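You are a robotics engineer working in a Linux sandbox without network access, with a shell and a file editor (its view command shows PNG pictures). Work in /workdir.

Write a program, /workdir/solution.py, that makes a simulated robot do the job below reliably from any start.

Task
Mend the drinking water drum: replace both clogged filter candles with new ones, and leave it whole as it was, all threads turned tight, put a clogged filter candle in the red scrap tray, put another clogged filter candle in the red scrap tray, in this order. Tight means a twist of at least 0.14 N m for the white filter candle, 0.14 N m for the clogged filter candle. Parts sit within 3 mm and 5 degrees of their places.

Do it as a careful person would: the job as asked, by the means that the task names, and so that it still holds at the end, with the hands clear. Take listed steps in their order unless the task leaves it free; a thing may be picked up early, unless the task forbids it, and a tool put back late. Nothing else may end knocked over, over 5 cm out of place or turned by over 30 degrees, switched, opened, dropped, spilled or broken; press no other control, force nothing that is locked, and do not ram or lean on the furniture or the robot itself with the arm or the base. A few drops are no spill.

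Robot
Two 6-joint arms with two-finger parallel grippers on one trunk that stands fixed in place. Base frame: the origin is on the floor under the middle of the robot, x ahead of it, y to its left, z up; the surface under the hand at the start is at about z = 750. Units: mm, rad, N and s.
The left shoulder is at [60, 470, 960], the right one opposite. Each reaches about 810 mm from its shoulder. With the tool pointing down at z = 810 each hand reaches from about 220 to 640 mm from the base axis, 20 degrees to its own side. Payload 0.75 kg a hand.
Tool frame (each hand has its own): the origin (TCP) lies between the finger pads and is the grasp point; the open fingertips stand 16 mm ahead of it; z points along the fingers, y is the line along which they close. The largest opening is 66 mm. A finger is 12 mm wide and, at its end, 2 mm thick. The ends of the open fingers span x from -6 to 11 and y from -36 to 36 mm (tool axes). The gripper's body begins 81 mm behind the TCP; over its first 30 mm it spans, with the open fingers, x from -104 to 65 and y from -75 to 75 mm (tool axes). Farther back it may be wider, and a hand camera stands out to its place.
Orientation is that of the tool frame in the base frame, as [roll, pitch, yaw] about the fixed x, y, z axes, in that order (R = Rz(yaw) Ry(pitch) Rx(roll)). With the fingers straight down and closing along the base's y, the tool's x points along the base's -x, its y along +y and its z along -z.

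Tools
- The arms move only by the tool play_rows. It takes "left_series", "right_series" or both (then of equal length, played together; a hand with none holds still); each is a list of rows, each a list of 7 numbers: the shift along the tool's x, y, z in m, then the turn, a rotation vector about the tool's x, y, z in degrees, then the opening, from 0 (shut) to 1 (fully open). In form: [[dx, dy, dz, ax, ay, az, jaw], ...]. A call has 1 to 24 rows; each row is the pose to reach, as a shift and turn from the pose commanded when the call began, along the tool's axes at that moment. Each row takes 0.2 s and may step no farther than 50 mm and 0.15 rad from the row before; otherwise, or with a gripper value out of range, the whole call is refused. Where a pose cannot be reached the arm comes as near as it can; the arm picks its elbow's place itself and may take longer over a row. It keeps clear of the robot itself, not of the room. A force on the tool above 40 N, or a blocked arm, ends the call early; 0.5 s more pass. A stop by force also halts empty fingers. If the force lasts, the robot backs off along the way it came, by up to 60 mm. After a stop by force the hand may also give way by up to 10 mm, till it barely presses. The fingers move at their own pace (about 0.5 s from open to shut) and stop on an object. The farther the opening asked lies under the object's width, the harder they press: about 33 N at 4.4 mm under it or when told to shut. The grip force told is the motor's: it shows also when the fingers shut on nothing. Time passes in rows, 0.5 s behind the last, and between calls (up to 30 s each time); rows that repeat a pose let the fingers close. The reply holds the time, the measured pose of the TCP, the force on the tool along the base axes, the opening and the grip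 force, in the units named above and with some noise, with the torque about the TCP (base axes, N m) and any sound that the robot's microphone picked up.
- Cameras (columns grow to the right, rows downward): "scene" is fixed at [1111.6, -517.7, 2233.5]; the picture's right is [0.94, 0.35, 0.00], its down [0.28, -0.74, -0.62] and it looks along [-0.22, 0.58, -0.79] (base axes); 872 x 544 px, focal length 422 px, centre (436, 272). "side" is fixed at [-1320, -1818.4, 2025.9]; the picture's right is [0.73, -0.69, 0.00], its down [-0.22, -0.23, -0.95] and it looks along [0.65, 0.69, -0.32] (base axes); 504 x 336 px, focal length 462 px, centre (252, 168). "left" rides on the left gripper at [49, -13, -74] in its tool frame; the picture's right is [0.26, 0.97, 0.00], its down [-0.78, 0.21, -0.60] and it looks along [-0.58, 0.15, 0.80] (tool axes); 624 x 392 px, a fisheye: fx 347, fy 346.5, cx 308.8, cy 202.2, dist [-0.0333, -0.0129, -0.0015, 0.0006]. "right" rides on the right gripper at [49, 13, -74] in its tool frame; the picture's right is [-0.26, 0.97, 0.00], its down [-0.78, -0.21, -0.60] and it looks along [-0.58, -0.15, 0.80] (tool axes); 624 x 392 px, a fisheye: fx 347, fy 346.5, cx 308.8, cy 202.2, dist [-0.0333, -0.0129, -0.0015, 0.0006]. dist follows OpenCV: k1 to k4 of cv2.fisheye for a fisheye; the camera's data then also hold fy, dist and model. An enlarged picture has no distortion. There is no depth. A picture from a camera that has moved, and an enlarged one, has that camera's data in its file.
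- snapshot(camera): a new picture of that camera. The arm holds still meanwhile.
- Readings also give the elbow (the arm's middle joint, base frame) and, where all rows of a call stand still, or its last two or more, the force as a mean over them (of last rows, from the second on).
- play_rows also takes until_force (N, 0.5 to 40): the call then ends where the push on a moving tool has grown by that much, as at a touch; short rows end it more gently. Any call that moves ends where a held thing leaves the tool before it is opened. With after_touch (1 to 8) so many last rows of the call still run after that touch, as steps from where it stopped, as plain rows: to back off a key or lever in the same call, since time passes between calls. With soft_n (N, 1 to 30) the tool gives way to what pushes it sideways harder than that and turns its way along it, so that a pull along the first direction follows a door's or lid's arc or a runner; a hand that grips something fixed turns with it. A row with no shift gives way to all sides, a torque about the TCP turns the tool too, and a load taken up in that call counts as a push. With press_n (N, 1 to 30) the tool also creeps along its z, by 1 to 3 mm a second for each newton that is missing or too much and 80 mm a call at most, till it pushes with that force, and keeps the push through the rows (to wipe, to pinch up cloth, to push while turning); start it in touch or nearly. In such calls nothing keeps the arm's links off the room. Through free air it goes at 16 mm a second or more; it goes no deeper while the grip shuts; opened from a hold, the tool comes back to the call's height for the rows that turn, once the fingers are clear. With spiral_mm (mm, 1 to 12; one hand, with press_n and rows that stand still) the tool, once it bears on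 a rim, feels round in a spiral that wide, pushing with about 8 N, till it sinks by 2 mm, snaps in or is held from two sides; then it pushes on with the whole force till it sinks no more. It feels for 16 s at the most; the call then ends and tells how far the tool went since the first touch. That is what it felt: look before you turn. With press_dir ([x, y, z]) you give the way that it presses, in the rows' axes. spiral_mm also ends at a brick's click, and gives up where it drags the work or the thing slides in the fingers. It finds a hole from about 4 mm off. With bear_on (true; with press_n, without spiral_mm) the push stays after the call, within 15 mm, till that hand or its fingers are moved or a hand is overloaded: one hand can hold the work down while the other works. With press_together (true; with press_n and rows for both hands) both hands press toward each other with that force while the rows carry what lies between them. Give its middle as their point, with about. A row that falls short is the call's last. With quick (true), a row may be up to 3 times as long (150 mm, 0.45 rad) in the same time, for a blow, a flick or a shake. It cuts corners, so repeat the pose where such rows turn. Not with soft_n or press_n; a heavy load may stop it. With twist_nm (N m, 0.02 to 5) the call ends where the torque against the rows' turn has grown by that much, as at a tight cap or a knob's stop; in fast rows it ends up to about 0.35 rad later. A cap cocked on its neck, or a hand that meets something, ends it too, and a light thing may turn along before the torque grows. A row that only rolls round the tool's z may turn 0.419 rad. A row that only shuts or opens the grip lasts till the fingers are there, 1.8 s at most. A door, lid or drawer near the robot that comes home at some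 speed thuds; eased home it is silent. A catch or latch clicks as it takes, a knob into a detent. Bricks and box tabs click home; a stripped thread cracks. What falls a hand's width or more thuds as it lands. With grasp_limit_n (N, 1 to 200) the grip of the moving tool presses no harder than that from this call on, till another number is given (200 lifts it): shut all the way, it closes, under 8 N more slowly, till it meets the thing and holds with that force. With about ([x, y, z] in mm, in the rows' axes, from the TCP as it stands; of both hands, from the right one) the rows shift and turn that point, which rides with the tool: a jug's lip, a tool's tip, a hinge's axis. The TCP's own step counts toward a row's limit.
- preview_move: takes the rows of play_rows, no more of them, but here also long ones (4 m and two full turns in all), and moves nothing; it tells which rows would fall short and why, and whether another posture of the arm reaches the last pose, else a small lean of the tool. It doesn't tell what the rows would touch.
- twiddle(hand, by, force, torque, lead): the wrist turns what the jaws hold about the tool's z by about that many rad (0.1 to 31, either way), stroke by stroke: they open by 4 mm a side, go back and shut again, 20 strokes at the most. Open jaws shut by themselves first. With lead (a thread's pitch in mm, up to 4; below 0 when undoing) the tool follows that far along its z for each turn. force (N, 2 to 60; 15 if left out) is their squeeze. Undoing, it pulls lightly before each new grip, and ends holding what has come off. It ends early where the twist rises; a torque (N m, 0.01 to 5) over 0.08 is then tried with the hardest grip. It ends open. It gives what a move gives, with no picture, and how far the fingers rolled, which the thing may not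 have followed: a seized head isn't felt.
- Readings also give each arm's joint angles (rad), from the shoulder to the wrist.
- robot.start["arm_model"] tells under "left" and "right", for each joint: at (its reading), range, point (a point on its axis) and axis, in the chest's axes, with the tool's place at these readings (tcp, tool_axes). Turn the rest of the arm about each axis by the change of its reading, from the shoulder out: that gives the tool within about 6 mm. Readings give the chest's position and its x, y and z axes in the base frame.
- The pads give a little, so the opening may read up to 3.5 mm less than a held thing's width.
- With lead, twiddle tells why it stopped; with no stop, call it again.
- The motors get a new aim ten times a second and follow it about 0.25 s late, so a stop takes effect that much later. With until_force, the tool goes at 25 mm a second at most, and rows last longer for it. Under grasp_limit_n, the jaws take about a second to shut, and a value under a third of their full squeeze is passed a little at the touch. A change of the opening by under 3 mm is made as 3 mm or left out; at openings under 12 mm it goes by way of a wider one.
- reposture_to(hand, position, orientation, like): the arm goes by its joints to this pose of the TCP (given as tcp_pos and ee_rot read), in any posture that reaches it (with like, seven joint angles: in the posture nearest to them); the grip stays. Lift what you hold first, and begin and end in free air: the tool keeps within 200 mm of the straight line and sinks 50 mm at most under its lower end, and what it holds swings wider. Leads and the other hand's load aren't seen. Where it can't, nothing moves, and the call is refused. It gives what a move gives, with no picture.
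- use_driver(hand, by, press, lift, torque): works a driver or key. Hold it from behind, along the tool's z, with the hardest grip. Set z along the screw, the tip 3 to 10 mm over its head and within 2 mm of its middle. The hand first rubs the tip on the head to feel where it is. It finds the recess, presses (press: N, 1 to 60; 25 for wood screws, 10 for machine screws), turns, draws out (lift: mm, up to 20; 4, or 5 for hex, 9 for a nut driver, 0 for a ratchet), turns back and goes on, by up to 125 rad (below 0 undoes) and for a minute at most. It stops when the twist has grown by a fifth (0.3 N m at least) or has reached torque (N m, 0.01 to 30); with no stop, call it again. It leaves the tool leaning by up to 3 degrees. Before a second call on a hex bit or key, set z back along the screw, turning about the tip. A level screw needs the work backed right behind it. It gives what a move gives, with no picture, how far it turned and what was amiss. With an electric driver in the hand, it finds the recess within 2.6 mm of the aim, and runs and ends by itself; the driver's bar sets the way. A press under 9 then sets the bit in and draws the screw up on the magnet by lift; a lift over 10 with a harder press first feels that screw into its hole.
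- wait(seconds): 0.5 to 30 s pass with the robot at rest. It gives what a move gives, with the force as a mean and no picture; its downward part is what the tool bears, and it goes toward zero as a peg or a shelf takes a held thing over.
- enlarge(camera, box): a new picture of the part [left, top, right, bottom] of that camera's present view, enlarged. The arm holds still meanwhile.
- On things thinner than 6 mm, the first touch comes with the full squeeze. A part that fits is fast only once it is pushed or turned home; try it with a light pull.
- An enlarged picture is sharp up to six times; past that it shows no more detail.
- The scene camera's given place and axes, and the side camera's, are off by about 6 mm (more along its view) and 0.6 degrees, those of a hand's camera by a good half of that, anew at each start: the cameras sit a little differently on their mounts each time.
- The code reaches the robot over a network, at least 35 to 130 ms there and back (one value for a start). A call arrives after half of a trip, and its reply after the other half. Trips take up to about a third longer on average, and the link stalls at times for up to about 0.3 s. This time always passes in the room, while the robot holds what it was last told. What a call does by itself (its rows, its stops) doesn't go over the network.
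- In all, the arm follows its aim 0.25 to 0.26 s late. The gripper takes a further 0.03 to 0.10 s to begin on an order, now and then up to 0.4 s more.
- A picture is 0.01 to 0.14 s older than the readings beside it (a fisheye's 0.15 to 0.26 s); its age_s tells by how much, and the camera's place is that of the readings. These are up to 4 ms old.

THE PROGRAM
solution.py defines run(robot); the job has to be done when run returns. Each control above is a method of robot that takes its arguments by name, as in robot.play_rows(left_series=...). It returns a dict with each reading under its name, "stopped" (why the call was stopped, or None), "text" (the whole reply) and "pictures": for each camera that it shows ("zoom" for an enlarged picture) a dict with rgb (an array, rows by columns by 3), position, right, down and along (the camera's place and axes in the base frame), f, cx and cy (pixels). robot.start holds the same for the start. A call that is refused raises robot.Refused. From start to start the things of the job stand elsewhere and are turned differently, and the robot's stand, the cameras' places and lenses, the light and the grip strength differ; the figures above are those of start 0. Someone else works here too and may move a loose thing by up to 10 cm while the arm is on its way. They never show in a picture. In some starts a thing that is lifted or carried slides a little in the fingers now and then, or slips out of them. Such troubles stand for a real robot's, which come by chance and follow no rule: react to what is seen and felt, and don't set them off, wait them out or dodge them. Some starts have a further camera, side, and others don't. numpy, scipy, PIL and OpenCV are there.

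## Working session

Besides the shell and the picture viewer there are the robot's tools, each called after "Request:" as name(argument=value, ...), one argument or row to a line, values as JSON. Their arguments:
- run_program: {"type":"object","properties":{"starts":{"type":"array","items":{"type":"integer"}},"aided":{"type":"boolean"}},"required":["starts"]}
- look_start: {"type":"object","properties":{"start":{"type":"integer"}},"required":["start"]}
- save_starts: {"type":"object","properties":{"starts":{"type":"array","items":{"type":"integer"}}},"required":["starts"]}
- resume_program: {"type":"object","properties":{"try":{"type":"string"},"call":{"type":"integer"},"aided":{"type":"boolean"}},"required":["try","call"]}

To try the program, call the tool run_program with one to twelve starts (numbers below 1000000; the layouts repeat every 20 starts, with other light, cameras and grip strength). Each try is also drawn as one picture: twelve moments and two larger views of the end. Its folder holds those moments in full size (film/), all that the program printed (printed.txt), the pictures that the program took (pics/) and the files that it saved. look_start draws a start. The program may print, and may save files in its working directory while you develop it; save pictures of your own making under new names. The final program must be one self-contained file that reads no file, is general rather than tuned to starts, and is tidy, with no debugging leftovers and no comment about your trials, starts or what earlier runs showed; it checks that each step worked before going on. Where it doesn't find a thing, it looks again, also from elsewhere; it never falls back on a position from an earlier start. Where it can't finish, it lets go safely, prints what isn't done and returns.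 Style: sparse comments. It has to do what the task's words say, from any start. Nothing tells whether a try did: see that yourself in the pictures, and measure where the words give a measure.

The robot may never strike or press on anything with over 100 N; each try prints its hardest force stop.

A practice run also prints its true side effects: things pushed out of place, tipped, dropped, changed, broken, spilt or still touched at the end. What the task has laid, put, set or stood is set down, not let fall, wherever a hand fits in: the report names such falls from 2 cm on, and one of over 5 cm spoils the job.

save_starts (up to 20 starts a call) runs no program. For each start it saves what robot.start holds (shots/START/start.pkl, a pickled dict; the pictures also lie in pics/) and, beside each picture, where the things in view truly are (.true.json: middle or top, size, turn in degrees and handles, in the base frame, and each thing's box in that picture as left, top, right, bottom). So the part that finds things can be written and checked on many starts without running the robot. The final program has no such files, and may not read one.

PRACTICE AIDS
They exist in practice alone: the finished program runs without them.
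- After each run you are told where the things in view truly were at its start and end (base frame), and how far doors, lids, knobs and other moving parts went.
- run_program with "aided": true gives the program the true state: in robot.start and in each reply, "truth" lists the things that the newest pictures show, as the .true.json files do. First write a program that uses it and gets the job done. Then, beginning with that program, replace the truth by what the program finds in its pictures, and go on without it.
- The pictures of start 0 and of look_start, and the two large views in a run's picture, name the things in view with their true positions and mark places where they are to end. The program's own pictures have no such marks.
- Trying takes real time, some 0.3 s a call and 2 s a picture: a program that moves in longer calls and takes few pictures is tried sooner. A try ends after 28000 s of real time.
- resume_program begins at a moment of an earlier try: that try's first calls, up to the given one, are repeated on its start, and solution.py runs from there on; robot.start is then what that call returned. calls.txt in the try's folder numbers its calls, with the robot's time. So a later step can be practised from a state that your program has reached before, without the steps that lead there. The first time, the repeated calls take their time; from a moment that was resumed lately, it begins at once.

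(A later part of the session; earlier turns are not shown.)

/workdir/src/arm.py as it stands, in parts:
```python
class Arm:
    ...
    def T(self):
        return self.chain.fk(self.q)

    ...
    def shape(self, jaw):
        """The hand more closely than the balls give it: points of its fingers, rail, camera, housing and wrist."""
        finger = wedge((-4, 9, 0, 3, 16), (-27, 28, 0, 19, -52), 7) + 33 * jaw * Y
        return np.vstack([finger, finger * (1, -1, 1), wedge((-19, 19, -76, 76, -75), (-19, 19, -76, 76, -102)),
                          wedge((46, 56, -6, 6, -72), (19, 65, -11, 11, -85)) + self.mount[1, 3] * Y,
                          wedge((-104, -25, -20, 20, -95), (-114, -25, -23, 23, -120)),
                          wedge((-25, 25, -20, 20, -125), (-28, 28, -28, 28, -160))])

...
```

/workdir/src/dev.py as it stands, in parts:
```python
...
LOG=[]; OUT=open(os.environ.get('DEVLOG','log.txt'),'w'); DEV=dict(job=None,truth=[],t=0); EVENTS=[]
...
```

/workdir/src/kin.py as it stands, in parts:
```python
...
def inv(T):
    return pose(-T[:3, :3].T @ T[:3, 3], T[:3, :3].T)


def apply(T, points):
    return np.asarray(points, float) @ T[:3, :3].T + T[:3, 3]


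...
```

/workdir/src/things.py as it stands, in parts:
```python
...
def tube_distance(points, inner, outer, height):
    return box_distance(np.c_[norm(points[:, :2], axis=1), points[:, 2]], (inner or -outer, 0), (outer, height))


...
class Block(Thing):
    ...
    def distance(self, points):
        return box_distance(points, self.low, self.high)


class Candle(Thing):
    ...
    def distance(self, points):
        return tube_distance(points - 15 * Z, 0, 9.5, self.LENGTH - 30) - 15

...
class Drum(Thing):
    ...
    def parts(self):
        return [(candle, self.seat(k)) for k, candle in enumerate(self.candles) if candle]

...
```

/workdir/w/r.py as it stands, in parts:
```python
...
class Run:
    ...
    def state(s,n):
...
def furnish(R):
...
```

```bash
cd /workdir; cd w; grep -n "TROUBLE\|^==" ../runs/028_start121/log.txt | cut -c1-200; grep -n "TROUBLE" ../runs/028_start121/log.txt | head -1 | cut -d: -f1 | xargs -I{} sh -c 'sed -n "$(({}-75)),$(({}+30))p" ../runs/028_start121/log.txt | cut -c1-190'
```

```text
1:== wrapped [] try 0 t0
84:== open_drum [] try 0 t132.5
109:== find_sockets [] try 0 t179.7
116:== take_out [0] try 0 t186.6
207:== lay_aside ['clogged0'] try 0 t307.6
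248:== fit [0] try 0 t357.3
278:!! TROUBLE the new candle was not seen at its place ['fit', 'put_in', 'fetch', 'fetch', 'hand_over', 'close_on', 'see']
280:== fit [0] try 1 t419.9
295:!! TROUBLE the new candle was not seen at its place ['fit', 'put_in', 'fetch', 'fetch', 'hand_over', 'close_on', 'see']
297:== fit [0] try 2 t452.6
313:!! TROUBLE the new candle was not seen at its place ['fit', 'put_in', 'fetch', 'fetch', 'hand_over', 'close_on', 'see']
315:== fit [0] try 3 t486.4
330:!! TROUBLE the new candle was not seen at its place ['fit', 'put_in', 'fetch', 'fetch', 'hand_over', 'close_on', 'see']
332:== fit [0] try 4 t522.8
347:!! TROUBLE the new candle was not seen at its place ['fit', 'put_in', 'fetch', 'fetch', 'hand_over', 'close_on', 'see']
349:== fit [0] try 5 t555.7
365:!! TROUBLE the new candle was not seen at its place ['fit', 'put_in', 'fetch', 'fetch', 'hand_over', 'close_on', 'see']
367:== fit [0] try 6 t594.3
383:!! TROUBLE the new candle was not seen at its place ['fit', 'put_in', 'fetch', 'fetch', 'hand_over', 'close_on', 'see']
385:== lay_aside ['new0'] try 0 t631.7
406:!! TROUBLE the new candle was not seen at its place ['lay_aside', 'lay', 'see']
407:== lay_aside ['new0'] try 1 t671.9
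446:== clear [] try 0 t710.4
#140 SNAP l logged.take_out
     track drum 0.70/123 [426.1 145.1 838. ] tilt 0.4 yaw 87.6 moved [-0.7  0.6 -0. ] 
     plan [0.8  0.49 0.93 0.   1.62 1.22] [424.  96. 891.] [-0. -0. -1.]
#141 t307.6 take_out.move l 10 [412.3, 107.7, 1044.0] q [0.79 0.49 0.92 0.02 1.66 1.22] F [-0.4, 0.6, -11.4] tw 0.03 w 45.6
== lay_aside ['clogged0'] try 0 t307.6
#142 SNAP l fetch.passable
     track clogged0 0.77/123 [ 417.1  100.7 1000.2] tilt 5.6 moved [-0.8 -0.2 -0. ] 
#143 t311.3 hand_over.go l 12 [392.6, 29.9, 1107.6] q [0.91 0.35 1.01 0.04 1.26 0.58] F [13.7, -18.1, 6.2] tw -0.04 w 45.6
#144 t313.9 hand_over.go l 10 [381.3, -71.7, 901.8] q [ 1.03  0.72  1.07  0.03  0.85 -0.04] F [1.7, -1.5, 3.2] tw -0.02 w 45.6
#145 t314.9 hand_over.press l 2 [381.1, -71.3, 901.7] q [ 1.03  0.72  1.07  0.03  0.86 -0.04] F [-8.9, 14.6, -5.3] tw 0.05 w 45.6
#146 SNAP l hand_over.passable
     track clogged0 0.79/122 [390.  -92.6 864.5] tilt 29.6 moved [0.  0.  0.1] 
     plan [0.5  0.51 1.47 0.71 1.27 1.29] [391. -95. 861.] [-0.31  0.54 -0.78]
#147 t320.7 close_on.go r 24 [422.5, -152.2, 944.5] q [0.45 0.47 1.45 0.71 1.33 1.32] F [-4.0, -3.9, 2.9] tw -0.07 w 66.0
#148 t321.7 close_on.go r 2 [422.4, -150.4, 940.3] q [0.46 0.48 1.45 0.72 1.33 1.33] F [-8.7, -4.1, 2.1] tw -0.06 w 66.0
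#149 t323.1 close_on.go r 4 [418.0, -132.6, 920.0] q [0.49 0.51 1.47 0.74 1.25 1.29] F [0.7, -0.8, 4.9] tw -0.01 w 66.0
#150 SNAP r close_on.see
     track clogged0 0.82/123 [391.2 -93.5 865.3] tilt 30.1 moved [ 0.8  0.8 -1.6] 
#151 t324.4 close_on.move r 3 [407.6, -118.8, 898.0] q [0.53 0.53 1.5  0.75 1.19 1.28] F [4.1, 1.2, 5.9] tw 0.0 w 66.0
#152 SNAP r close_on.see
     track clogged0 0.87/147 [391.4 -94.2 865.5] tilt 30.0 moved [ 0.1 -0.7  0.2] 
#153 t326.4 close_on.move r 6 [395.1, -94.8, 861.5] q [0.59 0.6  1.52 0.78 1.08 1.27] F [2.8, 1.2, 6.1] tw -0.04 w 66.0
#154 t327.7 close_on.grip r 2 [394.4, -94.6, 860.9] q [0.59 0.6  1.53 0.79 1.08 1.26] F [-4.3, -3.9, 4.0] tw -0.07 w 43.4
#155 t328.7 release.press l 2 [381.8, -72.4, 904.2] q [ 1.03  0.72  1.06  0.03  0.86 -0.04] F [1.3, -2.1, -1.7] tw 0.05 w 45.6
#156 t329.8 release.grip l 2 [382.1, -73.4, 905.3] q [ 1.03  0.72  1.06  0.03  0.86 -0.04] F [-1.0, 2.2, -2.7] tw 0.06 w 57.7
#157 t332.2 release.move l 9 [364.3, -43.4, 968.5] q [ 1.03  0.54  1.18  0.03  0.93 -0.04] F [12.6, -18.6, -0.5] tw -0.02 w 57.7
#158 t337.5 park.go l 23 [326.8, 386.8, 1286.9] q [ 0.28 -0.48  1.38  0.02  1.53 -0.  ] F [8.0, -4.1, 11.2] tw -0.03 w 57.7
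#159 SNAP r lay_aside.lay
     track clogged0 0.84/137 [389.5 -95.  861.7] tilt 30.1 moved [ 0.2  0.2 -0. ] 
     plan [ 0.94  0.58  1.42 -0.21  0.8   0.52] [388. -49. 848.] [ 0.32  0.19 -0.93]
#160 t344.4 lay.go r 21 [409.3, -38.7, 852.8] q [ 0.94  0.6   1.43 -0.2   0.78  0.52] F [-2.1, -3.5, -2.0] tw 0.1 w 43.4
#161 SNAP r lay_aside.lay
     track clogged0 0.87/136 [405.8 -40.7 856.6] tilt 89.1 moved [ 0.  0. -0.] 
#162 t346.4 lower.move r 6 [407.7, -38.5, 790.3] q [ 0.94  0.71  1.47 -0.22  0.62  0.59] F [0.6, 1.4, 3.1] tw 0.04 w 43.4
#163 t347.4 lower.move r 2 [409.9, -38.5, 790.6] q [ 0.94  0.71  1.47 -0.24  0.62  0.62] F [4.6, 5.3, -0.5] tw 0.09 w 43.4
#164 t348.4 lower.move r 2 [410.1, -32.8, 794.1] q [ 0.94  0.71  1.46 -0.22  0.61  0.58] F [-0.3, -0.2, -3.7] tw 0.11 w 43.4
#165 t349.3 lower.move r 2 [409.9, -36.8, 793.1] q [ 0.94  0.71  1.47 -0.24  0.62  0.61] F [11.9, 15.0, -5.0] tw 0.05 w 43.4
#166 t351.1 lower.move r 6 [408.9, -36.6, 781.6] q [ 0.94  0.73  1.48 -0.24  0.59  0.62] F [-4.4, -4.3, 9.7] tw -0.04 w 43.4
#167 t352.0 release.press r 2 [408.9, -36.5, 781.7] q [ 0.94  0.73  1.48 -0.24  0.59  0.61] F [-1.5, -0.3, 0.9] tw -0.02 w 43.4
#168 t353.0 release.grip r 2 [408.9, -36.4, 781.9] q [ 0.94  0.73  1.48 -0.23  0.59  0.61] F [-1.2, -0.9, -5.4] tw -0.02 w 51.1
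#169 t354.0 release.grip r 2 [409.6, -36.2, 782.1] q [ 0.94  0.73  1.48 -0.23  0.59  0.61] F [-1.4, -0.4, -3.5] tw -0.03 w 51.1
#170 t355.1 release.grip r 2 [410.5, -35.1, 782.8] q [ 0.94  0.73  1.48 -0.24  0.58  0.61] F [5.4, 9.2, -3.0] tw 0.03 w 66.0
#171 t357.3 release.move r 8 [387.7, -46.6, 852.2] q [ 0.96  0.53  1.58 -0.21  0.67  0.58] F [10.4, 14.2, -6.1] tw -0.03 w 66.0
#172 SNAP r lay.see
     track clogged0 0.85/121 [406.  -38.5 784.9] tilt 88.5 moved [-0.8 -0.4  0.8] 
== fit [0] try 0 t357.3
     plan [-0.63  0.23  2.56  1.16  1.16  0.37] [ 336. -385.  879.] [ 0.33  0.8  -0.5 ]
#173 t363.0 close_on.go r 11 [379.5, -53.7, 1096.7] q [ 0.96  0.07  1.58 -0.21  0.68  0.57] F [5.6, 6.3, -3.1] tw 0.03 w 66.0
#174 t368.4 close_on.go r 24 [323.8, -508.2, 895.1] q [-0.55  0.08  2.23  0.59  1.26  0.53] F [3.9, -0.7, 3.6] tw -0.02 w 66.0
#175 t371.4 close_on.go r 12 [276.9, -536.7, 913.0] q [-1.    0.09  2.41  0.83  1.45  0.52] F [3.4, -2.3, 3.5] tw 0.01 w 66.0
#176 t373.7 close_on.go r 9 [314.1, -448.6, 854.3] q [-0.64  0.23  2.57  1.19  1.14  0.36] F [2.4, -4.4, 6.7] tw -0.03 w 66.0
#177 SNAP r close_on.see
     track new0 0.77/120 [ 334.2 -384.7  826.5] tilt 0.3 moved [-1.7  0.6 -0.7] 
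#178 t375.3 close_on.move r 4 [322.3, -422.8, 839.2] q [-0.52  0.29  2.59  1.33  1.09  0.3 ] F [2.4, -3.3, 6.4] tw -0.08 w 66.0
#179 SNAP r close_on.see
     track new0 0.88/143 [ 334.3 -384.2  826.7] tilt 0.4 moved [0.1 0.5 0.1] 
#180 t377.2 close_on.move r 6 [336.8, -389.2, 814.7] q [-0.35  0.4   2.58  1.55  1.03  0.2 ] F [-7.7, 0.4, 8.3] tw 0.0 w 66.0
#181 t378.4 close_on.grip r 2 [336.9, -389.1, 814.6] q [-0.35  0.4   2.58  1.55  1.03  0.2 ] F [-7.7, -0.6, 4.5] tw -0.11 w 43.7
#182 t380.9 pick_up.move r 7 [337.9, -389.2, 878.0] q [-0.35  0.12  2.59  1.39  1.06  0.52] F [-3.9, 3.8, -8.0] tw 0.03 w 44.0
#183 SNAP r fetch.passable
     track new0 0.25/133 [ 334.7 -385.6  894.9] tilt 3.8 moved [-0.3 -0.7  4.9] UNSURE
     find new0 None
#184 t392.3 hand_over.go r 11 [350.8, -393.9, 989.1] q [-0.35 -0.34  2.58  1.39  1.06  0.52] F [8.6, -0.9, -7.6] tw 0.04 w 44.0
#185 t397.3 hand_over.go r 22 [393.8, -97.5, 853.2] q [0.64 0.59 1.51 0.63 1.06 1.41] F [-13.9, -11.1, 0.1] tw 0.02 w 43.7
#186 t398.2 hand_over.press r 2 [393.5, -97.2, 853.1] q [0.64 0.59 1.51 0.63 1.06 1.41] F [5.6, 2.1, 0.1] tw -0.06 w 43.7
#187 SNAP r hand_over.passable
     track new0 0.13/157 [386.4 -95.4 864.5] tilt 31.6 moved [-1.6 -1.8  2.1] UNSURE
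     find new0 None
     plan [ 1.04  0.52  1.24  0.02  0.87 -0.02] [378. -76. 898.] [ 0.24 -0.43 -0.87]
#188 t406.5 close_on.grip l 2 [322.6, 389.4, 1287.3] q [ 0.28 -0.49  1.39  0.02  1.54 -0.  ] F [-2.2, 0.0, -9.5] tw 0.01 w 65.7
#189 t412.0 close_on.go l 24 [359.8, -41.4, 969.4] q [ 1.03  0.51  1.22  0.05  0.9  -0.05] F [-7.3, 14.4, -1.2] tw 0.04 w 65.7
#190 t412.8 close_on.go l 1 [359.7, -41.7, 969.5] q [ 1.03  0.51  1.22  0.05  0.9  -0.05] F [-7.0, 12.4, 0.8] tw 0.0 w 65.7
#191 SNAP l close_on.see
     track new0 0.22/88 [387.6 -92.7 864.1] tilt 34.5 moved [1.2 1.5 2.8] UNSURE
     find new0 None
!! TROUBLE the new candle was not seen at its place ['fit', 'put_in', 'fetch', 'fetch', 'hand_over', 'close_on', 'see']
#192 t419.9 recover.move r 3 [389.4, -98.5, 859.5] q [0.64 0.58 1.5  0.61 1.09 1.43] F [-0.7, -0.8, -10.3] tw 0.02 w 43.7
== fit [0] try 1 t419.9
#193 SNAP r fetch.passable
     track new0 0.12/155 [383.6 -96.2 870.1] tilt 30.6 moved [-0.8 -1.3  1.1] UNSURE
     find new0 None
#194 t432.3 park.go l 23 [331.2, 387.1, 1278.3] q [ 0.28 -0.47  1.4   0.03  1.54 -0.  ] F [6.4, -2.5, 4.3] tw -0.01 w 65.7
#195 t433.7 hand_over.go r 4 [394.0, -97.0, 853.8] q [0.64 0.59 1.5  0.62 1.06 1.39] F [-3.8, -2.7, 3.2] tw -0.03 w 43.7
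#196 t434.7 hand_over.press r 2 [394.0, -96.5, 854.0] q [0.64 0.59 1.5  0.62 1.06 1.39] F [-4.7, -4.7, -5.6] tw 0.04 w 43.7
#197 SNAP r hand_over.passable
     track new0 0.23/155 [382.1 -96.2 864.3] tilt 27.8 moved [-6.1 -2.7  1.8] UNSURE
     find new0 None
     plan [ 1.04  0.51  1.26  0.01  0.85 -0.  ] [379. -76. 898.] [ 0.25 -0.44 -0.86]
#198 t446.4 close_on.go l 24 [358.6, -38.7, 961.6] q [1.03 0.51 1.24 0.02 0.89 0.01] F [-8.9, 16.3, -1.3] tw 0.04 w 65.7
#199 SNAP l close_on.see
     track new0 0.25/94 [389.  -91.7 868.4] tilt 35.6 moved [-0.5  1.7  4.8] UNSURE
     find new0 None
!! TROUBLE the new candle was not seen at its place ['fit', 'put_in', 'fetch', 'fetch', 'hand_over', 'close_on', 'see']
#200 t452.6 recover.move r 3 [394.2, -99.8, 861.3] q [0.64 0.58 1.49 0.59 1.09 1.44] F [-0.7, 0.2, -10.2] tw 0.01 w 43.7
== fit [0] try 2 t452.6
#201 SNAP r fetch.passable
     track new0 0.13/157 [385.6 -96.6 871.4] tilt 31.6 moved [-2.7 -0.8  0.7] UNSURE
     find new0 None
#202 t461.6 park.go l 23 [330.3, 384.8, 1279.5] q [ 0.28 -0.47  1.39  0.03  1.54 -0.03] F [6.4, -0.9, 5.9] tw 0.01 w 65.7
#203 t464.5 hand_over.go r 11 [355.3, -93.0, 914.0] q [0.82 0.3  1.71 0.28 0.84 2.17] F [13.4, 12.9, -3.9] tw 0.02 w 43.7
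#204 t466.1 hand_over.go r 5 [357.0, -99.4, 858.8] q [0.81 0.43 1.69 0.27 0.84 2.18] F [-12.0, -11.4, -2.0] tw -0.09 w 43.7
#205 t467.1 hand_over.press r 2 [357.3, -99.1, 858.9] q [0.81 0.43 1.69 0.27 0.84 2.18] F [-1.3, 0.1, -3.5] tw -0.03 w 43.7
#206 SNAP r hand_over.passable
     track new0 0.14/140 [353.  -89.2 864.3] tilt 44.1 moved [-0.7  2.  -2.6] UNSURE
     find new0 None
     plan [ 0.89  0.37  1.64  0.79  0.58 -1.16] [351. -63. 896.] [ 0.06 -0.7  -0.71]
```

View /workdir/runs/028_start121/film.png

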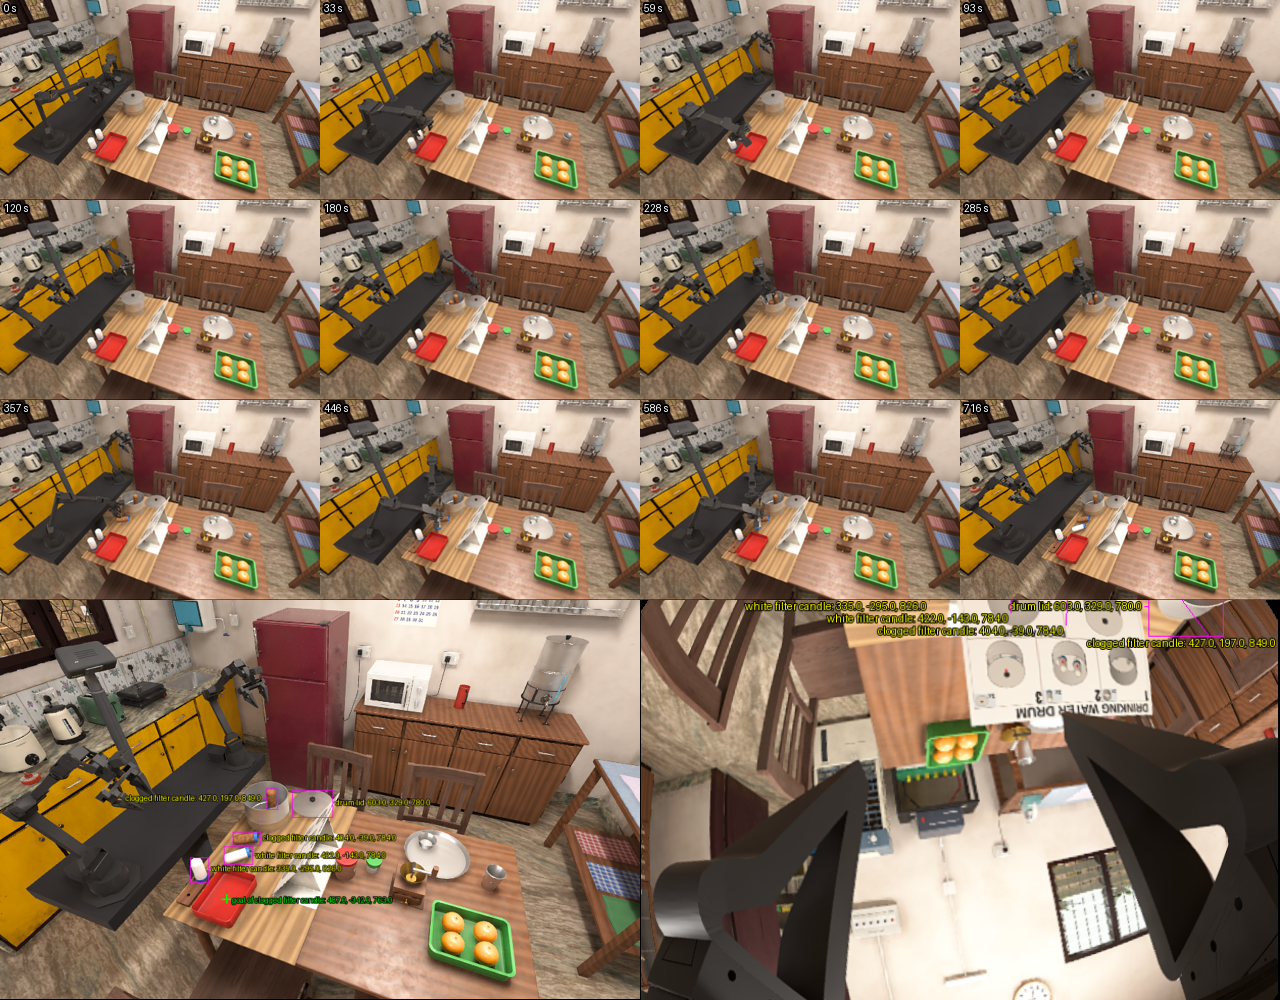

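```bash
cd /workdir/w && cat t50.py; python3 t50.py 028_start121 179 183 187 191 199 206
```

```text
from r import *
name=sys.argv[1]; R=Run(name); T=[]
for n in map(int,sys.argv[2:]):
    v=R.view(n); fits=[]
    for e in R.EV:
        if e['n']==n and e['T'] is not None:
            f=Fit(v,R.T[e['tag']],e['T']); f.support=e['support']; fits.append(f)
    T.append(show(v,fits))
grid(T,3,'o.png')
```

View /workdir/w/o.png

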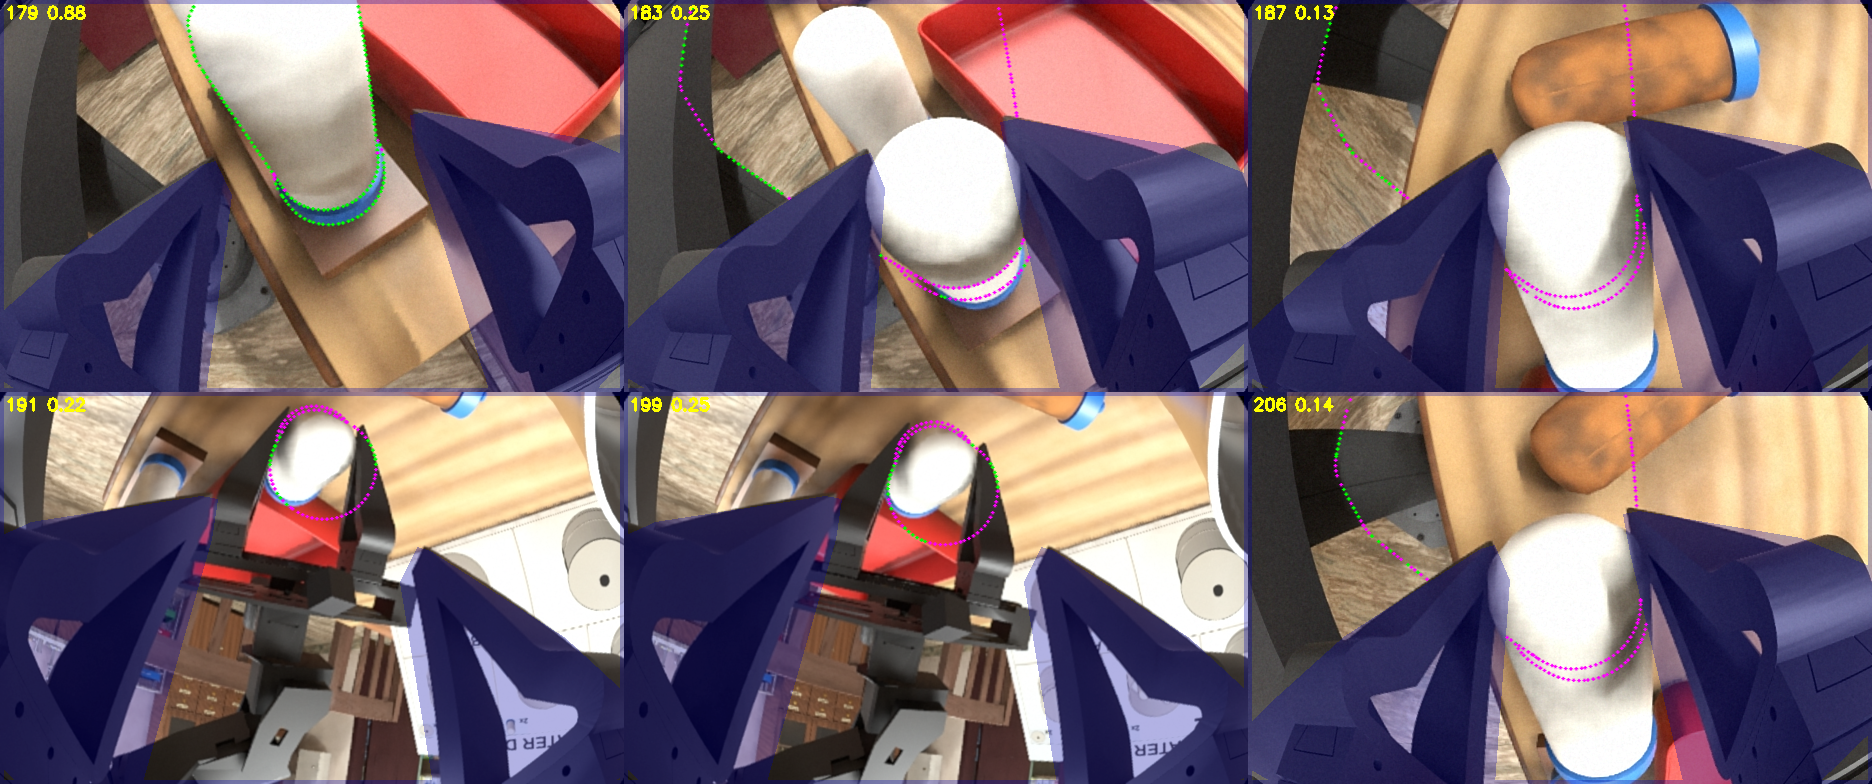

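```bash
cd /workdir/w && n=$(grep -n "TROUBLE" ../runs/028_start119/log.txt | head -1 | cut -d: -f1); sed -n "$((n-10)),$((n+95))p" ../runs/028_start119/log.txt | cut -c1-230
```

```text
     turn True undone 27.71
#376 t707.6 take_out.move l 5 [527.5, 403.9, 912.9] q [0.11 0.5  1.36 0.07 1.34 1.24] F [-0.6, 0.9, -10.9] tw -0.01 w 46.0
#377 SNAP l logged.take_out
     track drum 0.73/78 [535.8 348.4 838.6] tilt 0.1 yaw 89.7 moved [-1.7 -0.3  0.6] 
     plan [0.14 0.45 0.99 0.01 1.7  1.21] [536. 398. 890.] [-0.   -0.01 -1.  ]
#378 t710.7 take_out.move l 10 [526.5, 404.1, 1038.3] q [0.12 0.45 1.01 0.05 1.74 1.25] F [-19.1, 2.1, -10.8] tw 0.0 w 46.0
== lay_aside ['clogged1'] try 0 t710.7
#379 SNAP l fetch.passable
     track clogged1 0.83/125 [535.1 398.7 998.4] tilt 0.9 moved [0.2 0.8 0.2] 
#380 t714.4 hand_over.go l 19 [524.6, 339.0, 1059.6] q [0.22 0.39 1.04 0.14 1.63 0.86] F [-3.2, 0.0, -1.9] tw -0.04 w 0.0 heard: thud stopped in row 7 (left hand): the held thing left the tool; the commanded pose is now the measur
!! TROUBLE the clogged candle slipped out of the left hand ['lay_aside', 'fetch', 'fetch', 'hand_over', 'go', 'sweep', 'follow', 'play', 'ended', 'check_loads']
#381 t715.5 release.press l 2 [524.3, 339.4, 1060.6] q [0.22 0.39 1.04 0.14 1.63 0.86] F [-6.9, 0.9, -8.9] tw 0.06 w 0.0
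#382 t717.0 release.grip l 2 [525.0, 338.7, 1061.1] q [0.22 0.39 1.04 0.14 1.63 0.86] F [2.6, -0.6, -2.9] tw -0.01 w 57.0
#383 t719.4 release.move l 9 [515.3, 350.0, 1141.1] q [0.2  0.42 0.7  0.15 1.9  0.9 ] F [-24.4, 4.6, -16.8] tw 0.01 w 57.0
== lay_aside ['clogged1'] try 1 t719.4
     plan [ 0.31  0.01  1.77 -0.25  1.07 -1.57] [ 467.  382. 1011.] [ 0.35  0.11 -0.93]
#384 t721.6 go.anchor l 0 [514.9, 350.3, 1141.5] q [0.2  0.42 0.7  0.15 1.91 0.9 ] F [-6.4, 1.0, -5.3] tw -0.06 w 57.0
#385 t727.1 look_at.go l 24 [486.4, 375.0, 1044.7] q [ 0.27  0.13  1.48 -0.1   1.33 -0.89] F [18.0, -4.3, 5.4] tw -0.02 w 57.0
#386 t730.0 look_at.go l 11 [456.5, 387.7, 1004.8] q [ 0.29  0.    1.78 -0.2   1.1  -1.56] F [14.8, -3.0, 3.0] tw -0.07 w 57.0
#387 SNAP l seek.look_at
     find clogged1 None
     plan [ 0.56  0.27  1.42 -0.37  1.53 -0.49] [ 455.  307. 1011.] [ 0.13  0.34 -0.93]
#388 t747.1 look_at.go l 14 [445.3, 317.7, 1008.5] q [ 0.53  0.26  1.43 -0.31  1.57 -0.45] F [-13.9, 9.5, -5.5] tw 0.02 w 57.0
#389 SNAP l seek.look_at
     find clogged1 0.51/59 [575.8 335.  807.8] tilt 89.1
     track clogged1 0.50/59 [575.9 335.1 807.6] tilt 89.0 moved [ 0.1  0.1 -0.2] 
     track drum 0.78/298 [535.  346.7 837.9] tilt 0.3 yaw 88.9 moved [-0.6 -1.5 -0.1] 
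     gauge [38.7 23.2]
#390 t757.4 park.go l 15 [329.3, 384.5, 1274.6] q [ 0.27 -0.47  1.41  0.06  1.54  0.04] F [1.2, -2.4, -5.6] tw 0.06 w 57.0
     plan [ 0.08  0.41  1.44  0.4   1.12 -0.45] [557. 346. 966.] [ 0.16 -0.36 -0.92]
#391 t769.5 fish_out.grip l 2 [328.1, 385.3, 1278.0] q [ 0.26 -0.47  1.4   0.06  1.54  0.04] F [3.5, -1.0, 1.2] tw 0.01 w 57.0
#392 t773.8 fish_out.go l 18 [546.1, 362.0, 943.6] q [ 0.06  0.41  1.45  0.45  1.16 -0.45] F [3.4, 0.3, 6.5] tw 0.03 w 57.0
#393 t775.9 fish_out.move l 7 [545.7, 364.9, 882.1] q [ 0.05  0.48  1.55  0.5   1.   -0.53] F [3.9, -1.1, 5.9] tw 0.05 w 57.0
#394 SNAP l fish_out.see
     track clogged1 0.68/125 [578. 336. 806.] tilt 88.6 moved [ 2.2  1.  -1.6] 
#395 t778.0 fish_out.move l 5 [558.1, 367.3, 876.5] q [ 0.05  0.5   1.56  0.52  0.92 -0.57] F [-4.6, 1.2, 29.6] tw 0.01 w 57.0
#396 t779.6 fish_out.move l 5 [558.3, 367.2, 876.4] q [ 0.05  0.5   1.56  0.52  0.92 -0.57] F [0.5, -0.2, -0.4] tw -0.01 w 57.0 stops so far: 1, the hardest at 42 N stopped in row 5 (left hand): the force on the tool passed its li
#397 t780.6 fish_out.grip l 2 [558.3, 367.2, 876.4] q [ 0.05  0.5   1.56  0.52  0.92 -0.57] F [0.5, -0.3, 0.9] tw -0.03 w 57.0 stops so far: 1, the hardest at 42 N
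#398 t783.9 fish_out.move l 13 [553.1, 352.2, 965.4] q [ 0.08  0.42  1.36  0.43  1.22 -0.37] F [-1.7, 0.5, -7.5] tw -0.03 w 57.0 stops so far: 1, the hardest at 42 N
!! TROUBLE the left arm was stopped ['lay_aside', 'fetch', 'fetch', 'fish_out', 'move', 'follow', 'play', 'ended']
== lay_aside ['clogged1'] try 2 t783.9
     plan [0.06 0.23 1.4  0.36 1.4  0.44] [ 501.  370. 1033.] [ 0.08 -0.36 -0.93]
#399 t786.1 go.anchor l 0 [553.7, 351.9, 967.6] q [ 0.08  0.42  1.36  0.42  1.22 -0.36] F [3.9, -1.1, 2.0] tw 0.04 w 57.0 stops so far: 1, the hardest at 42 N
#400 t789.1 look_at.go l 12 [493.8, 377.0, 1031.6] q [0.04 0.23 1.42 0.41 1.44 0.48] F [18.5, -2.0, 1.8] tw 0.02 w 57.0 stops so far: 1, the hardest at 42 N
#401 SNAP l seek.look_at
     find clogged1 0.60/74 [580.  333.3 806.3] tilt 89.7
     track clogged1 0.60/73 [580.3 333.2 805.7] tilt 89.7 moved [ 0.3 -0.1 -0.7] 
     track drum 0.75/280 [537.9 347.4 839.2] tilt 0.4 yaw 85.8 moved [2.3 1.  1.2] 
     gauge [37.9 19.4]
#402 t799.4 park.go l 15 [326.0, 384.0, 1277.5] q [ 0.28 -0.47  1.4   0.05  1.55  0.  ] F [6.1, -0.1, 7.0] tw -0.02 w 57.0 stops so far: 1, the hardest at 42 N
     plan [ 0.07  0.37  1.53  0.44  1.02 -0.64] [558. 348. 964.] [ 0.22 -0.38 -0.9 ]
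#403 t805.7 fish_out.grip l 2 [325.5, 384.0, 1277.9] q [ 0.28 -0.48  1.4   0.05  1.55  0.  ] F [5.5, 0.1, 5.1] tw -0.02 w 57.0 stops so far: 1, the hardest at 42 N
#404 t810.1 fish_out.go l 18 [544.4, 364.6, 943.6] q [ 0.05  0.36  1.54  0.49  1.06 -0.64] F [4.1, -0.9, 5.2] tw 0.06 w 57.0 stops so far: 1, the hardest at 42 N
#405 t812.2 fish_out.move l 7 [545.4, 366.6, 878.6] q [ 0.04  0.46  1.63  0.55  0.9  -0.73] F [3.5, -0.6, 5.9] tw 0.04 w 57.0 stops so far: 1, the hardest at 42 N
#406 SNAP l fish_out.see
     track clogged1 0.74/120 [579.  336.9 805.9] tilt 88.6 moved [-1.2  3.7  0.2] 
#407 t814.0 fish_out.move l 5 [553.6, 368.5, 873.3] q [ 0.04  0.46  1.65  0.58  0.83 -0.81] F [-1.5, -0.9, 26.6] tw 0.26 w 57.0 stops so far: 1, the hardest at 42 N
#408 t815.5 fish_out.move l 4 [554.6, 368.7, 872.7] q [ 0.04  0.46  1.66  0.59  0.81 -0.82] F [-1.5, -1.7, -1.4] tw -0.0 w 57.0 stops so far: 2, the hardest at 42 N stopped in row 4 (left hand): the force on the tool passed its li
#409 t816.5 fish_out.grip l 2 [554.5, 368.7, 872.7] q [ 0.04  0.46  1.66  0.59  0.81 -0.82] F [-1.7, -0.1, -0.2] tw -0.02 w 57.0 stops so far: 2, the hardest at 42 N
#410 t819.8 fish_out.move l 13 [548.6, 357.7, 962.0] q [ 0.07  0.37  1.46  0.45  1.12 -0.54] F [-1.9, 0.6, -8.5] tw 0.0 w 57.0 stops so far: 2, the hardest at 42 N
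!! TROUBLE the left arm was stopped ['lay_aside', 'fetch', 'fetch', 'fish_out', 'move', 'follow', 'play', 'ended']
== lay_aside ['clogged1'] try 3 t819.8
     plan [ 0.28  0.13  1.54 -0.23  1.17 -1.6 ] [ 510.  383. 1033.] [ 0.34  0.12 -0.93]
#411 t821.7 go.anchor l 0 [548.6, 357.5, 963.4] q [ 0.07  0.37  1.46  0.45  1.13 -0.54] F [2.6, -0.3, 2.5] tw -0.01 w 57.0 stops so far: 2, the hardest at 42 N
#412 t826.4 look_at.go l 20 [498.6, 389.2, 1025.0] q [ 0.26  0.13  1.56 -0.19  1.21 -1.59] F [16.9, -4.0, 2.7] tw -0.11 w 57.0 stops so far: 2, the hardest at 42 N
#413 SNAP l seek.look_at
     find clogged1 0.67/76 [579.7 337.5 805.3] tilt 89.7
     track clogged1 0.67/75 [579.8 337.4 804.8] tilt 89.8 moved [ 0.2 -0.1 -0.5] 
     track drum 0.85/280 [538.3 353.  838.2] tilt 0.4 yaw 83.7 moved [0.6 5.7 0.2] 
     gauge [38.4 19.5]
#414 t841.6 park.go l 23 [326.6, 384.7, 1276.2] q [ 0.27 -0.47  1.41  0.06  1.55  0.04] F [3.9, 0.6, -2.0] tw 0.04 w 57.0 stops so far: 2, the hardest at 42 N
     plan [ 0.07  0.34  1.58  0.41  0.98 -0.59] [552. 355. 963.] [ 0.24 -0.35 -0.91]
#415 t851.7 fish_out.grip l 2 [325.4, 384.6, 1278.1] q [ 0.27 -0.48  1.4   0.06  1.55  0.04] F [3.7, -0.9, 1.2] tw 0.02 w 57.0 stops so far: 2, the hardest at 42 N
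#416 t855.9 fish_out.go l 17 [538.7, 373.3, 943.7] q [ 0.05  0.33  1.59  0.45  1.01 -0.59] F [2.8, -0.3, 5.8] tw 0.08 w 57.0 stops so far: 2, the hardest at 42 N
#417 t858.0 fish_out.move l 7 [539.0, 373.4, 876.5] q [ 0.04  0.43  1.68  0.53  0.85 -0.68] F [3.3, -0.2, 5.7] tw 0.07 w 57.0 stops so far: 2, the hardest at 42 N
#418 SNAP l fish_out.see
     track clogged1 0.68/124 [578.7 339.  806. ] tilt 88.4 moved [-1.2  1.6  1.1] 
#419 t860.0 fish_out.move l 4 [542.5, 371.5, 866.2] q [ 0.04  0.44  1.71  0.57  0.79 -0.76] F [0.2, -0.8, 26.1] tw 0.34 w 56.0 stops so far: 2, the hardest at 42 N
#420 t861.4 fish_out.move l 3 [542.8, 372.0, 865.5] q [ 0.05  0.44  1.71  0.56  0.78 -0.75] F [-14.8, -3.9, 33.4] tw 0.71 w 55.8 stops so far: 2, the hardest at 42 N
#421 t862.8 fish_out.move l 3 [543.3, 372.4, 865.0] q [ 0.05  0.44  1.71  0.56  0.78 -0.74] F [-5.6, -4.4, 39.4] tw 1.06 w 55.8 stops so far: 2, the hardest at 42 N
#422 t864.0 fish_out.move l 3 [543.0, 372.6, 864.6] q [ 0.05  0.44  1.71  0.55  0.78 -0.74] F [-5.3, -9.2, 36.9] tw 1.08 w 55.5 stops so far: 2, the hardest at 42 N
#423 t865.5 fish_out.move l 3 [543.0, 372.4, 864.2] q [ 0.05  0.44  1.71  0.56  0.78 -0.75] F [1.4, 1.0, 3.0] tw -0.03 w 55.0 stops so far: 3, the hardest at 42 N stopped in row 3 (left hand): the force on the tool passed its limi
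#424 t866.6 fish_out.grip l 2 [542.9, 372.4, 864.2] q [ 0.05  0.44  1.71  0.56  0.78 -0.75] F [1.4, 0.9, 1.1] tw 0.01 w 55.0 stops so far: 3, the hardest at 42 N
#425 t870.1 fish_out.move l 14 [542.8, 361.0, 962.0] q [ 0.07  0.34  1.5   0.42  1.09 -0.45] F [-0.5, 0.9, -8.7] tw -0.0 w 57.0 stops so far: 3, the hardest at 42 N
!! TROUBLE the left arm was stopped ['lay_aside', 'fetch', 'fetch', 'fish_out', 'move', 'follow', 'play', 'ended']
== lay_aside ['clogged1'] try 4 t870.1
     plan [ 0.02  0.11  1.63  0.18  1.22 -1.04] [ 484.  428. 1009.] [ 0.18 -0.17 -0.97]
#426 t872.1 go.anchor l 0 [543.3, 361.1, 963.0] q [ 0.07  0.34  1.5   0.42  1.09 -0.45] F [3.9, 0.5, 1.4] tw -0.02 w 57.0 stops so far: 3, the hardest at 42 N
#427 t874.6 look_at.go l 9 [474.1, 434.0, 1007.8] q [-0.02  0.1   1.64  0.22  1.26 -1.03] F [15.8, 0.1, 3.1] tw -0.07 w 57.0 stops so far: 3, the hardest at 42 N
#428 SNAP l seek.look_at
     find clogged1 None
     plan [0.11 0.53 0.89 0.34 1.7  1.03] [ 553.  347. 1047.] [-0.02 -0.33 -0.94]
#429 t887.7 look_at.go l 24 [544.9, 351.8, 1049.4] q [0.09 0.52 0.9  0.39 1.73 1.06] F [-23.3, 2.9, -9.2] tw 0.02 w 57.0 stops so far: 3, the hardest at 42 N
#430 t888.5 look_at.go l 1 [545.0, 351.7, 1049.5] q [0.09 0.52 0.9  0.39 1.73 1.06] F [-22.3, 3.0, -8.7] tw -0.01 w 57.0 stops so far: 3, the hardest at 42 N
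#431 SNAP l seek.look_at
     find clogged1 0.79/76 [580.5 341.1 806.3] tilt 89.9
     track clogged1 0.79/76 [580.6 341.1 806.1] tilt 90.0 moved [ 0.   0.  -0.2] 
     track drum 0.77/280 [538.7 356.3 838.6] tilt 0.1 yaw 84.7 moved [0.4 2.6 0.6] 
     gauge [37.6 20. ]
#432 t897.4 park.go l 20 [328.7, 383.3, 1274.1] q [ 0.27 -0.47  1.41  0.05  1.54  0.01] F [7.8, -3.0, 12.1] tw -0.04 w 57.0 stops so far: 3, the hardest at 42 N
     plan [ 0.06  0.32  1.61  0.42  0.95 -0.65] [552. 360. 964.] [ 0.26 -0.35 -0.9 ]
#433 t908.9 fish_out.grip l 2 [328.1, 383.6, 1273.5] q [ 0.27 -0.47  1.41  0.05  1.54  0.01] F [3.8, -2.3, 5.3] tw -0.03 w 57.0 stops so far: 3, the hardest at 42 N
#434 t913.0 fish_out.go l 17 [534.7, 374.9, 942.8] q [ 0.04  0.31  1.63  0.48  0.99 -0.64] F [2.8, -1.5, 6.3] tw 0.05 w 57.0 stops so far: 3, the hardest at 42 N
#435 t915.1 fish_out.move l 7 [539.2, 376.4, 878.2] q [ 0.03  0.41  1.7   0.55  0.84 -0.76] F [3.4, -0.7, 5.2] tw 0.1 w 57.0 stops so far: 3, the hardest at 42 N
#436 SNAP l fish_out.see
     track clogged1 0.69/119 [578.9 340.9 805.9] tilt 88.5 moved [-1.6 -0.1 -0.2] 
```

```bash
cd /workdir/w && python3 t50.py 028_start119 387 389 394 406 418 431
```

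```text
(no output)
```

View /workdir/w/o.png

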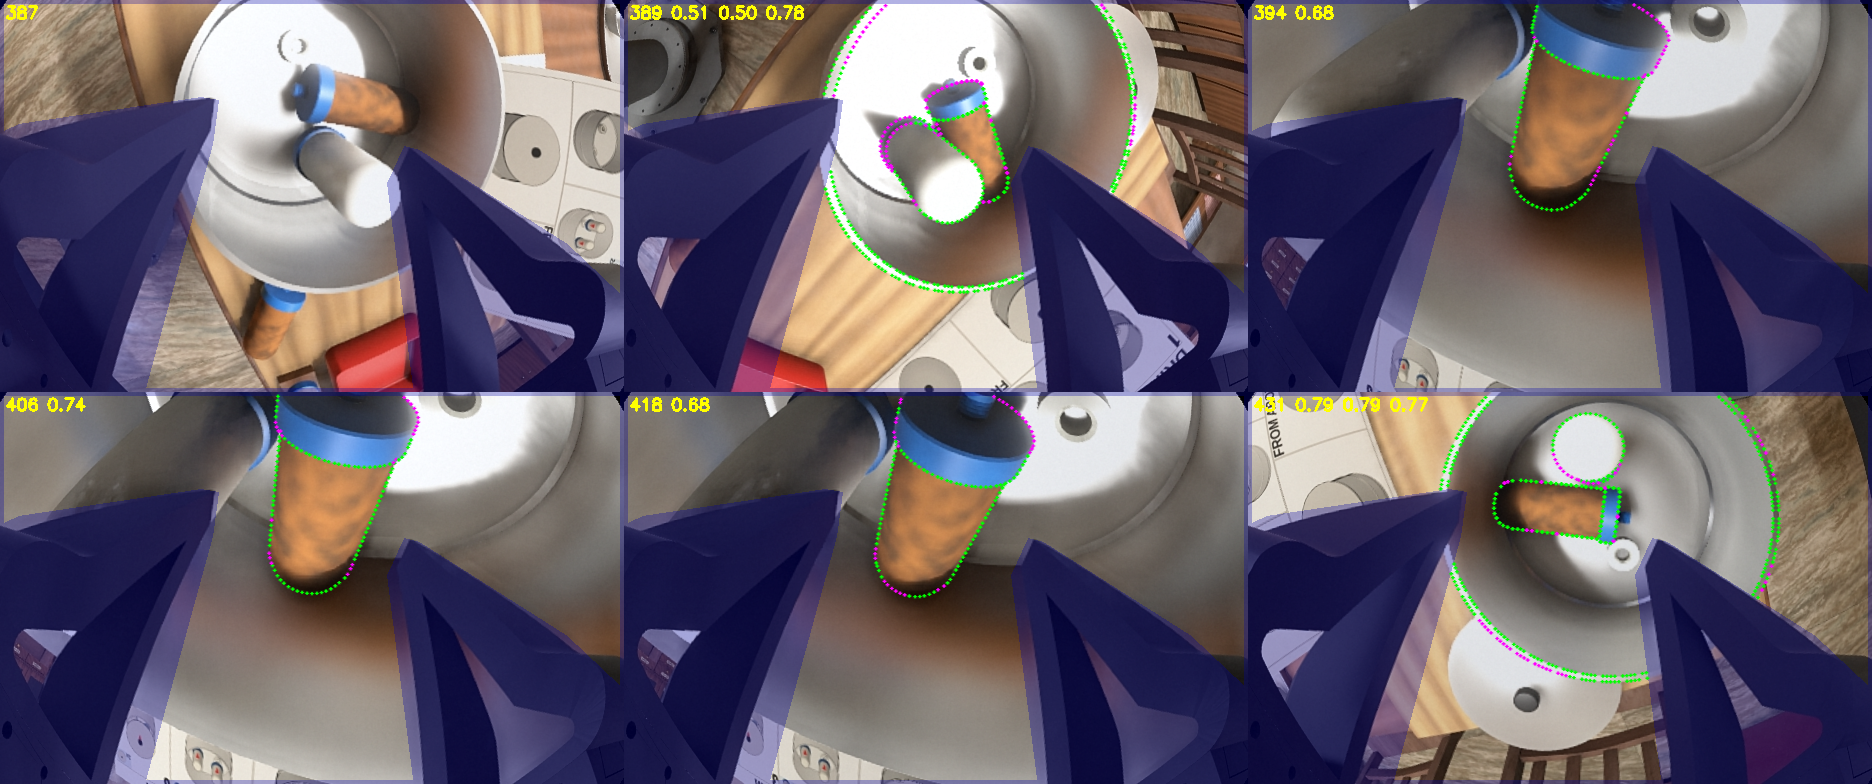

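```bash
cd /workdir/w && cat > t91.py <<'E'
from r import *
for name,ns in (('028_start119',[393,395,396,405,407,408,417,419,420,423,436,437,438,439]),('027_start102',[])):
    R=Run(name); J=furnish(R)
    if not ns: ns=[e['n'] for e in R.LOG if 'fish_out' in e['who'] and e['name']=='play_rows' and e['r']['stopped']]
    for n in ns:
        e=R.state(n+1); a=J.left; d=J.drum
        if R.LOG[n-1]['name']!='play_rows': continue
        hand=a.shape(0.87); P=apply(inv(d.T)@a.T,hand)
        wall=tube_distance(P,d.BORE,400,d.HEIGHT)
        c=[cc.distance(apply(inv(T),P)) for cc,T in d.parts()][0]
        print(name,n,'tcp',a.T[:3,3].round(),'wall',wall.min().round(1),hand[wall.argmin()].round(),'candle',c.min().round(1),hand[c.argmin()].round(),'F',R.LOG[n-1]['r']['left_force'],R.LOG[n-1]['r']['left_ft_torque'], 'z',a.T[:3,2].round(2),'y',a.T[:3,1].round(2))
E
python3 t91.py
```

```text
028_start119 393 tcp [551. 360. 879.] wall 5.1 [ 19.  76. -75.] candle 5.4 [ -4. -32.  16.] F [3.9, -1.1, 5.9] [0.06, 0.3, -0.18] z [ 0.15 -0.36 -0.92] y [ 0.4   0.87 -0.28]
028_start119 395 tcp [564. 361. 875.] wall 0.5 [ 19.  76. -75.] candle 11.6 [  9. -32.  16.] F [-4.6, 1.2, 29.6] [2.62, -0.29, 0.68] z [ 0.22 -0.36 -0.91] y [ 0.41  0.88 -0.25]
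028_start119 396 tcp [564. 361. 874.] wall -0.0 [ 19.  76. -75.] candle 11.3 [  9. -32.  16.] F [0.5, -0.2, -0.4] [0.15, 0.04, 0.03] z [ 0.22 -0.36 -0.91] y [ 0.41  0.88 -0.25]
028_start119 405 tcp [551. 361. 875.] wall 2.1 [ 19.  76. -75.] candle 5.9 [ -4. -32.  16.] F [3.5, -0.6, 5.9] [0.04, 0.27, -0.16] z [ 0.22 -0.37 -0.9 ] y [ 0.53  0.82 -0.21]
028_start119 407 tcp [559. 363. 871.] wall -1.5 [ 19.  76. -75.] candle 9.9 [-16. -40. -18.] F [-1.5, -0.9, 26.6] [2.29, -0.4, 0.54] z [ 0.27 -0.38 -0.89] y [ 0.55  0.82 -0.18]
028_start119 408 tcp [560. 363. 870.] wall -2.4 [ 19.  76. -75.] candle 10.1 [-16. -40. -18.] F [-1.5, -1.7, -1.4] [0.21, -0.3, 0.21] z [ 0.28 -0.38 -0.88] y [ 0.55  0.82 -0.17]
028_start119 417 tcp [545. 368. 874.] wall 3.9 [ 19.  76. -75.] candle 5.9 [-12. -37.  -7.] F [3.3, -0.2, 5.7] [0.06, 0.3, -0.19] z [ 0.24 -0.35 -0.91] y [ 0.48  0.85 -0.2 ]
028_start119 419 tcp [548. 366. 865.] wall -3.1 [ 19.  76. -75.] candle 4.6 [-12. -37.  -7.] F [0.2, -0.8, 26.1] [1.25, -0.14, 0.03] z [ 0.27 -0.36 -0.89] y [ 0.51  0.84 -0.18]
028_start119 420 tcp [549. 367. 864.] wall -3.7 [ 19.  76. -75.] candle 5.3 [-16. -40. -18.] F [-14.8, -3.9, 33.4] [1.64, 0.06, -0.36] z [ 0.28 -0.35 -0.89] y [ 0.51  0.84 -0.18]
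028_start119 423 tcp [549. 367. 862.] wall -4.0 [ 19.  76. -75.] candle 5.7 [-16. -40. -18.] F [1.4, 1.0, 3.0] [0.04, -0.22, 0.14] z [ 0.28 -0.35 -0.9 ] y [ 0.51  0.84 -0.17]
028_start119 437 tcp [551. 375. 869.] wall -1.3 [ 19.  76. -75.] candle 10.2 [-16. -40. -18.] F [3.3, 3.4, 28.2] [2.72, -0.43, 0.77] z [ 0.32 -0.34 -0.88] y [ 0.52  0.84 -0.13]
028_start119 438 tcp [551. 374. 870.] wall -0.9 [ 19.  76. -75.] candle 9.2 [-16. -40. -18.] F [3.5, -0.6, -0.2] [0.06, 0.14, -0.04] z [ 0.32 -0.34 -0.88] y [ 0.53  0.84 -0.14]
028_start119 439 tcp [551. 374. 870.] wall -0.9 [ 19.  76. -75.] candle 9.2 [-16. -40. -18.] F [3.1, 0.1, -0.7] [-0.05, 0.18, -0.07] z [ 0.32 -0.34 -0.88] y [ 0.53  0.84 -0.14]
027_start102 244 tcp [513. 233. 863.] wall -0.4 [ 19.  76. -75.] candle 9.4 [-19. -42. -29.] F [-10.8, 6.7, -1.9] [-0.44, -0.28, -0.15] z [-0.1   0.28 -0.95] y [-0.63 -0.76 -0.16]
027_start102 258 tcp [501. 242. 867.] wall -0.4 [ 19.  76. -75.] candle 7.2 [-16. -40. -18.] F [-3.2, 1.7, 0.6] [-0.42, -0.18, -0.14] z [-0.14  0.36 -0.92] y [-0.68 -0.71 -0.17]
027_start102 304 tcp [514. 231. 859.] wall 0.8 [ 19.  76. -75.] candle 13.9 [-19. -42. -29.] F [-13.3, 8.0, -0.8] [-0.4, -0.28, -0.11] z [-0.18  0.28 -0.94] y [-0.7  -0.71 -0.08]
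027_start102 323 tcp [503. 238. 867.] wall 0.1 [ 19.  76. -75.] candle 7.4 [-16. -40. -18.] F [-11.8, 7.5, -1.6] [-0.29, -0.3, -0.17] z [-0.14  0.33 -0.93] y [-0.65 -0.74 -0.16]
```

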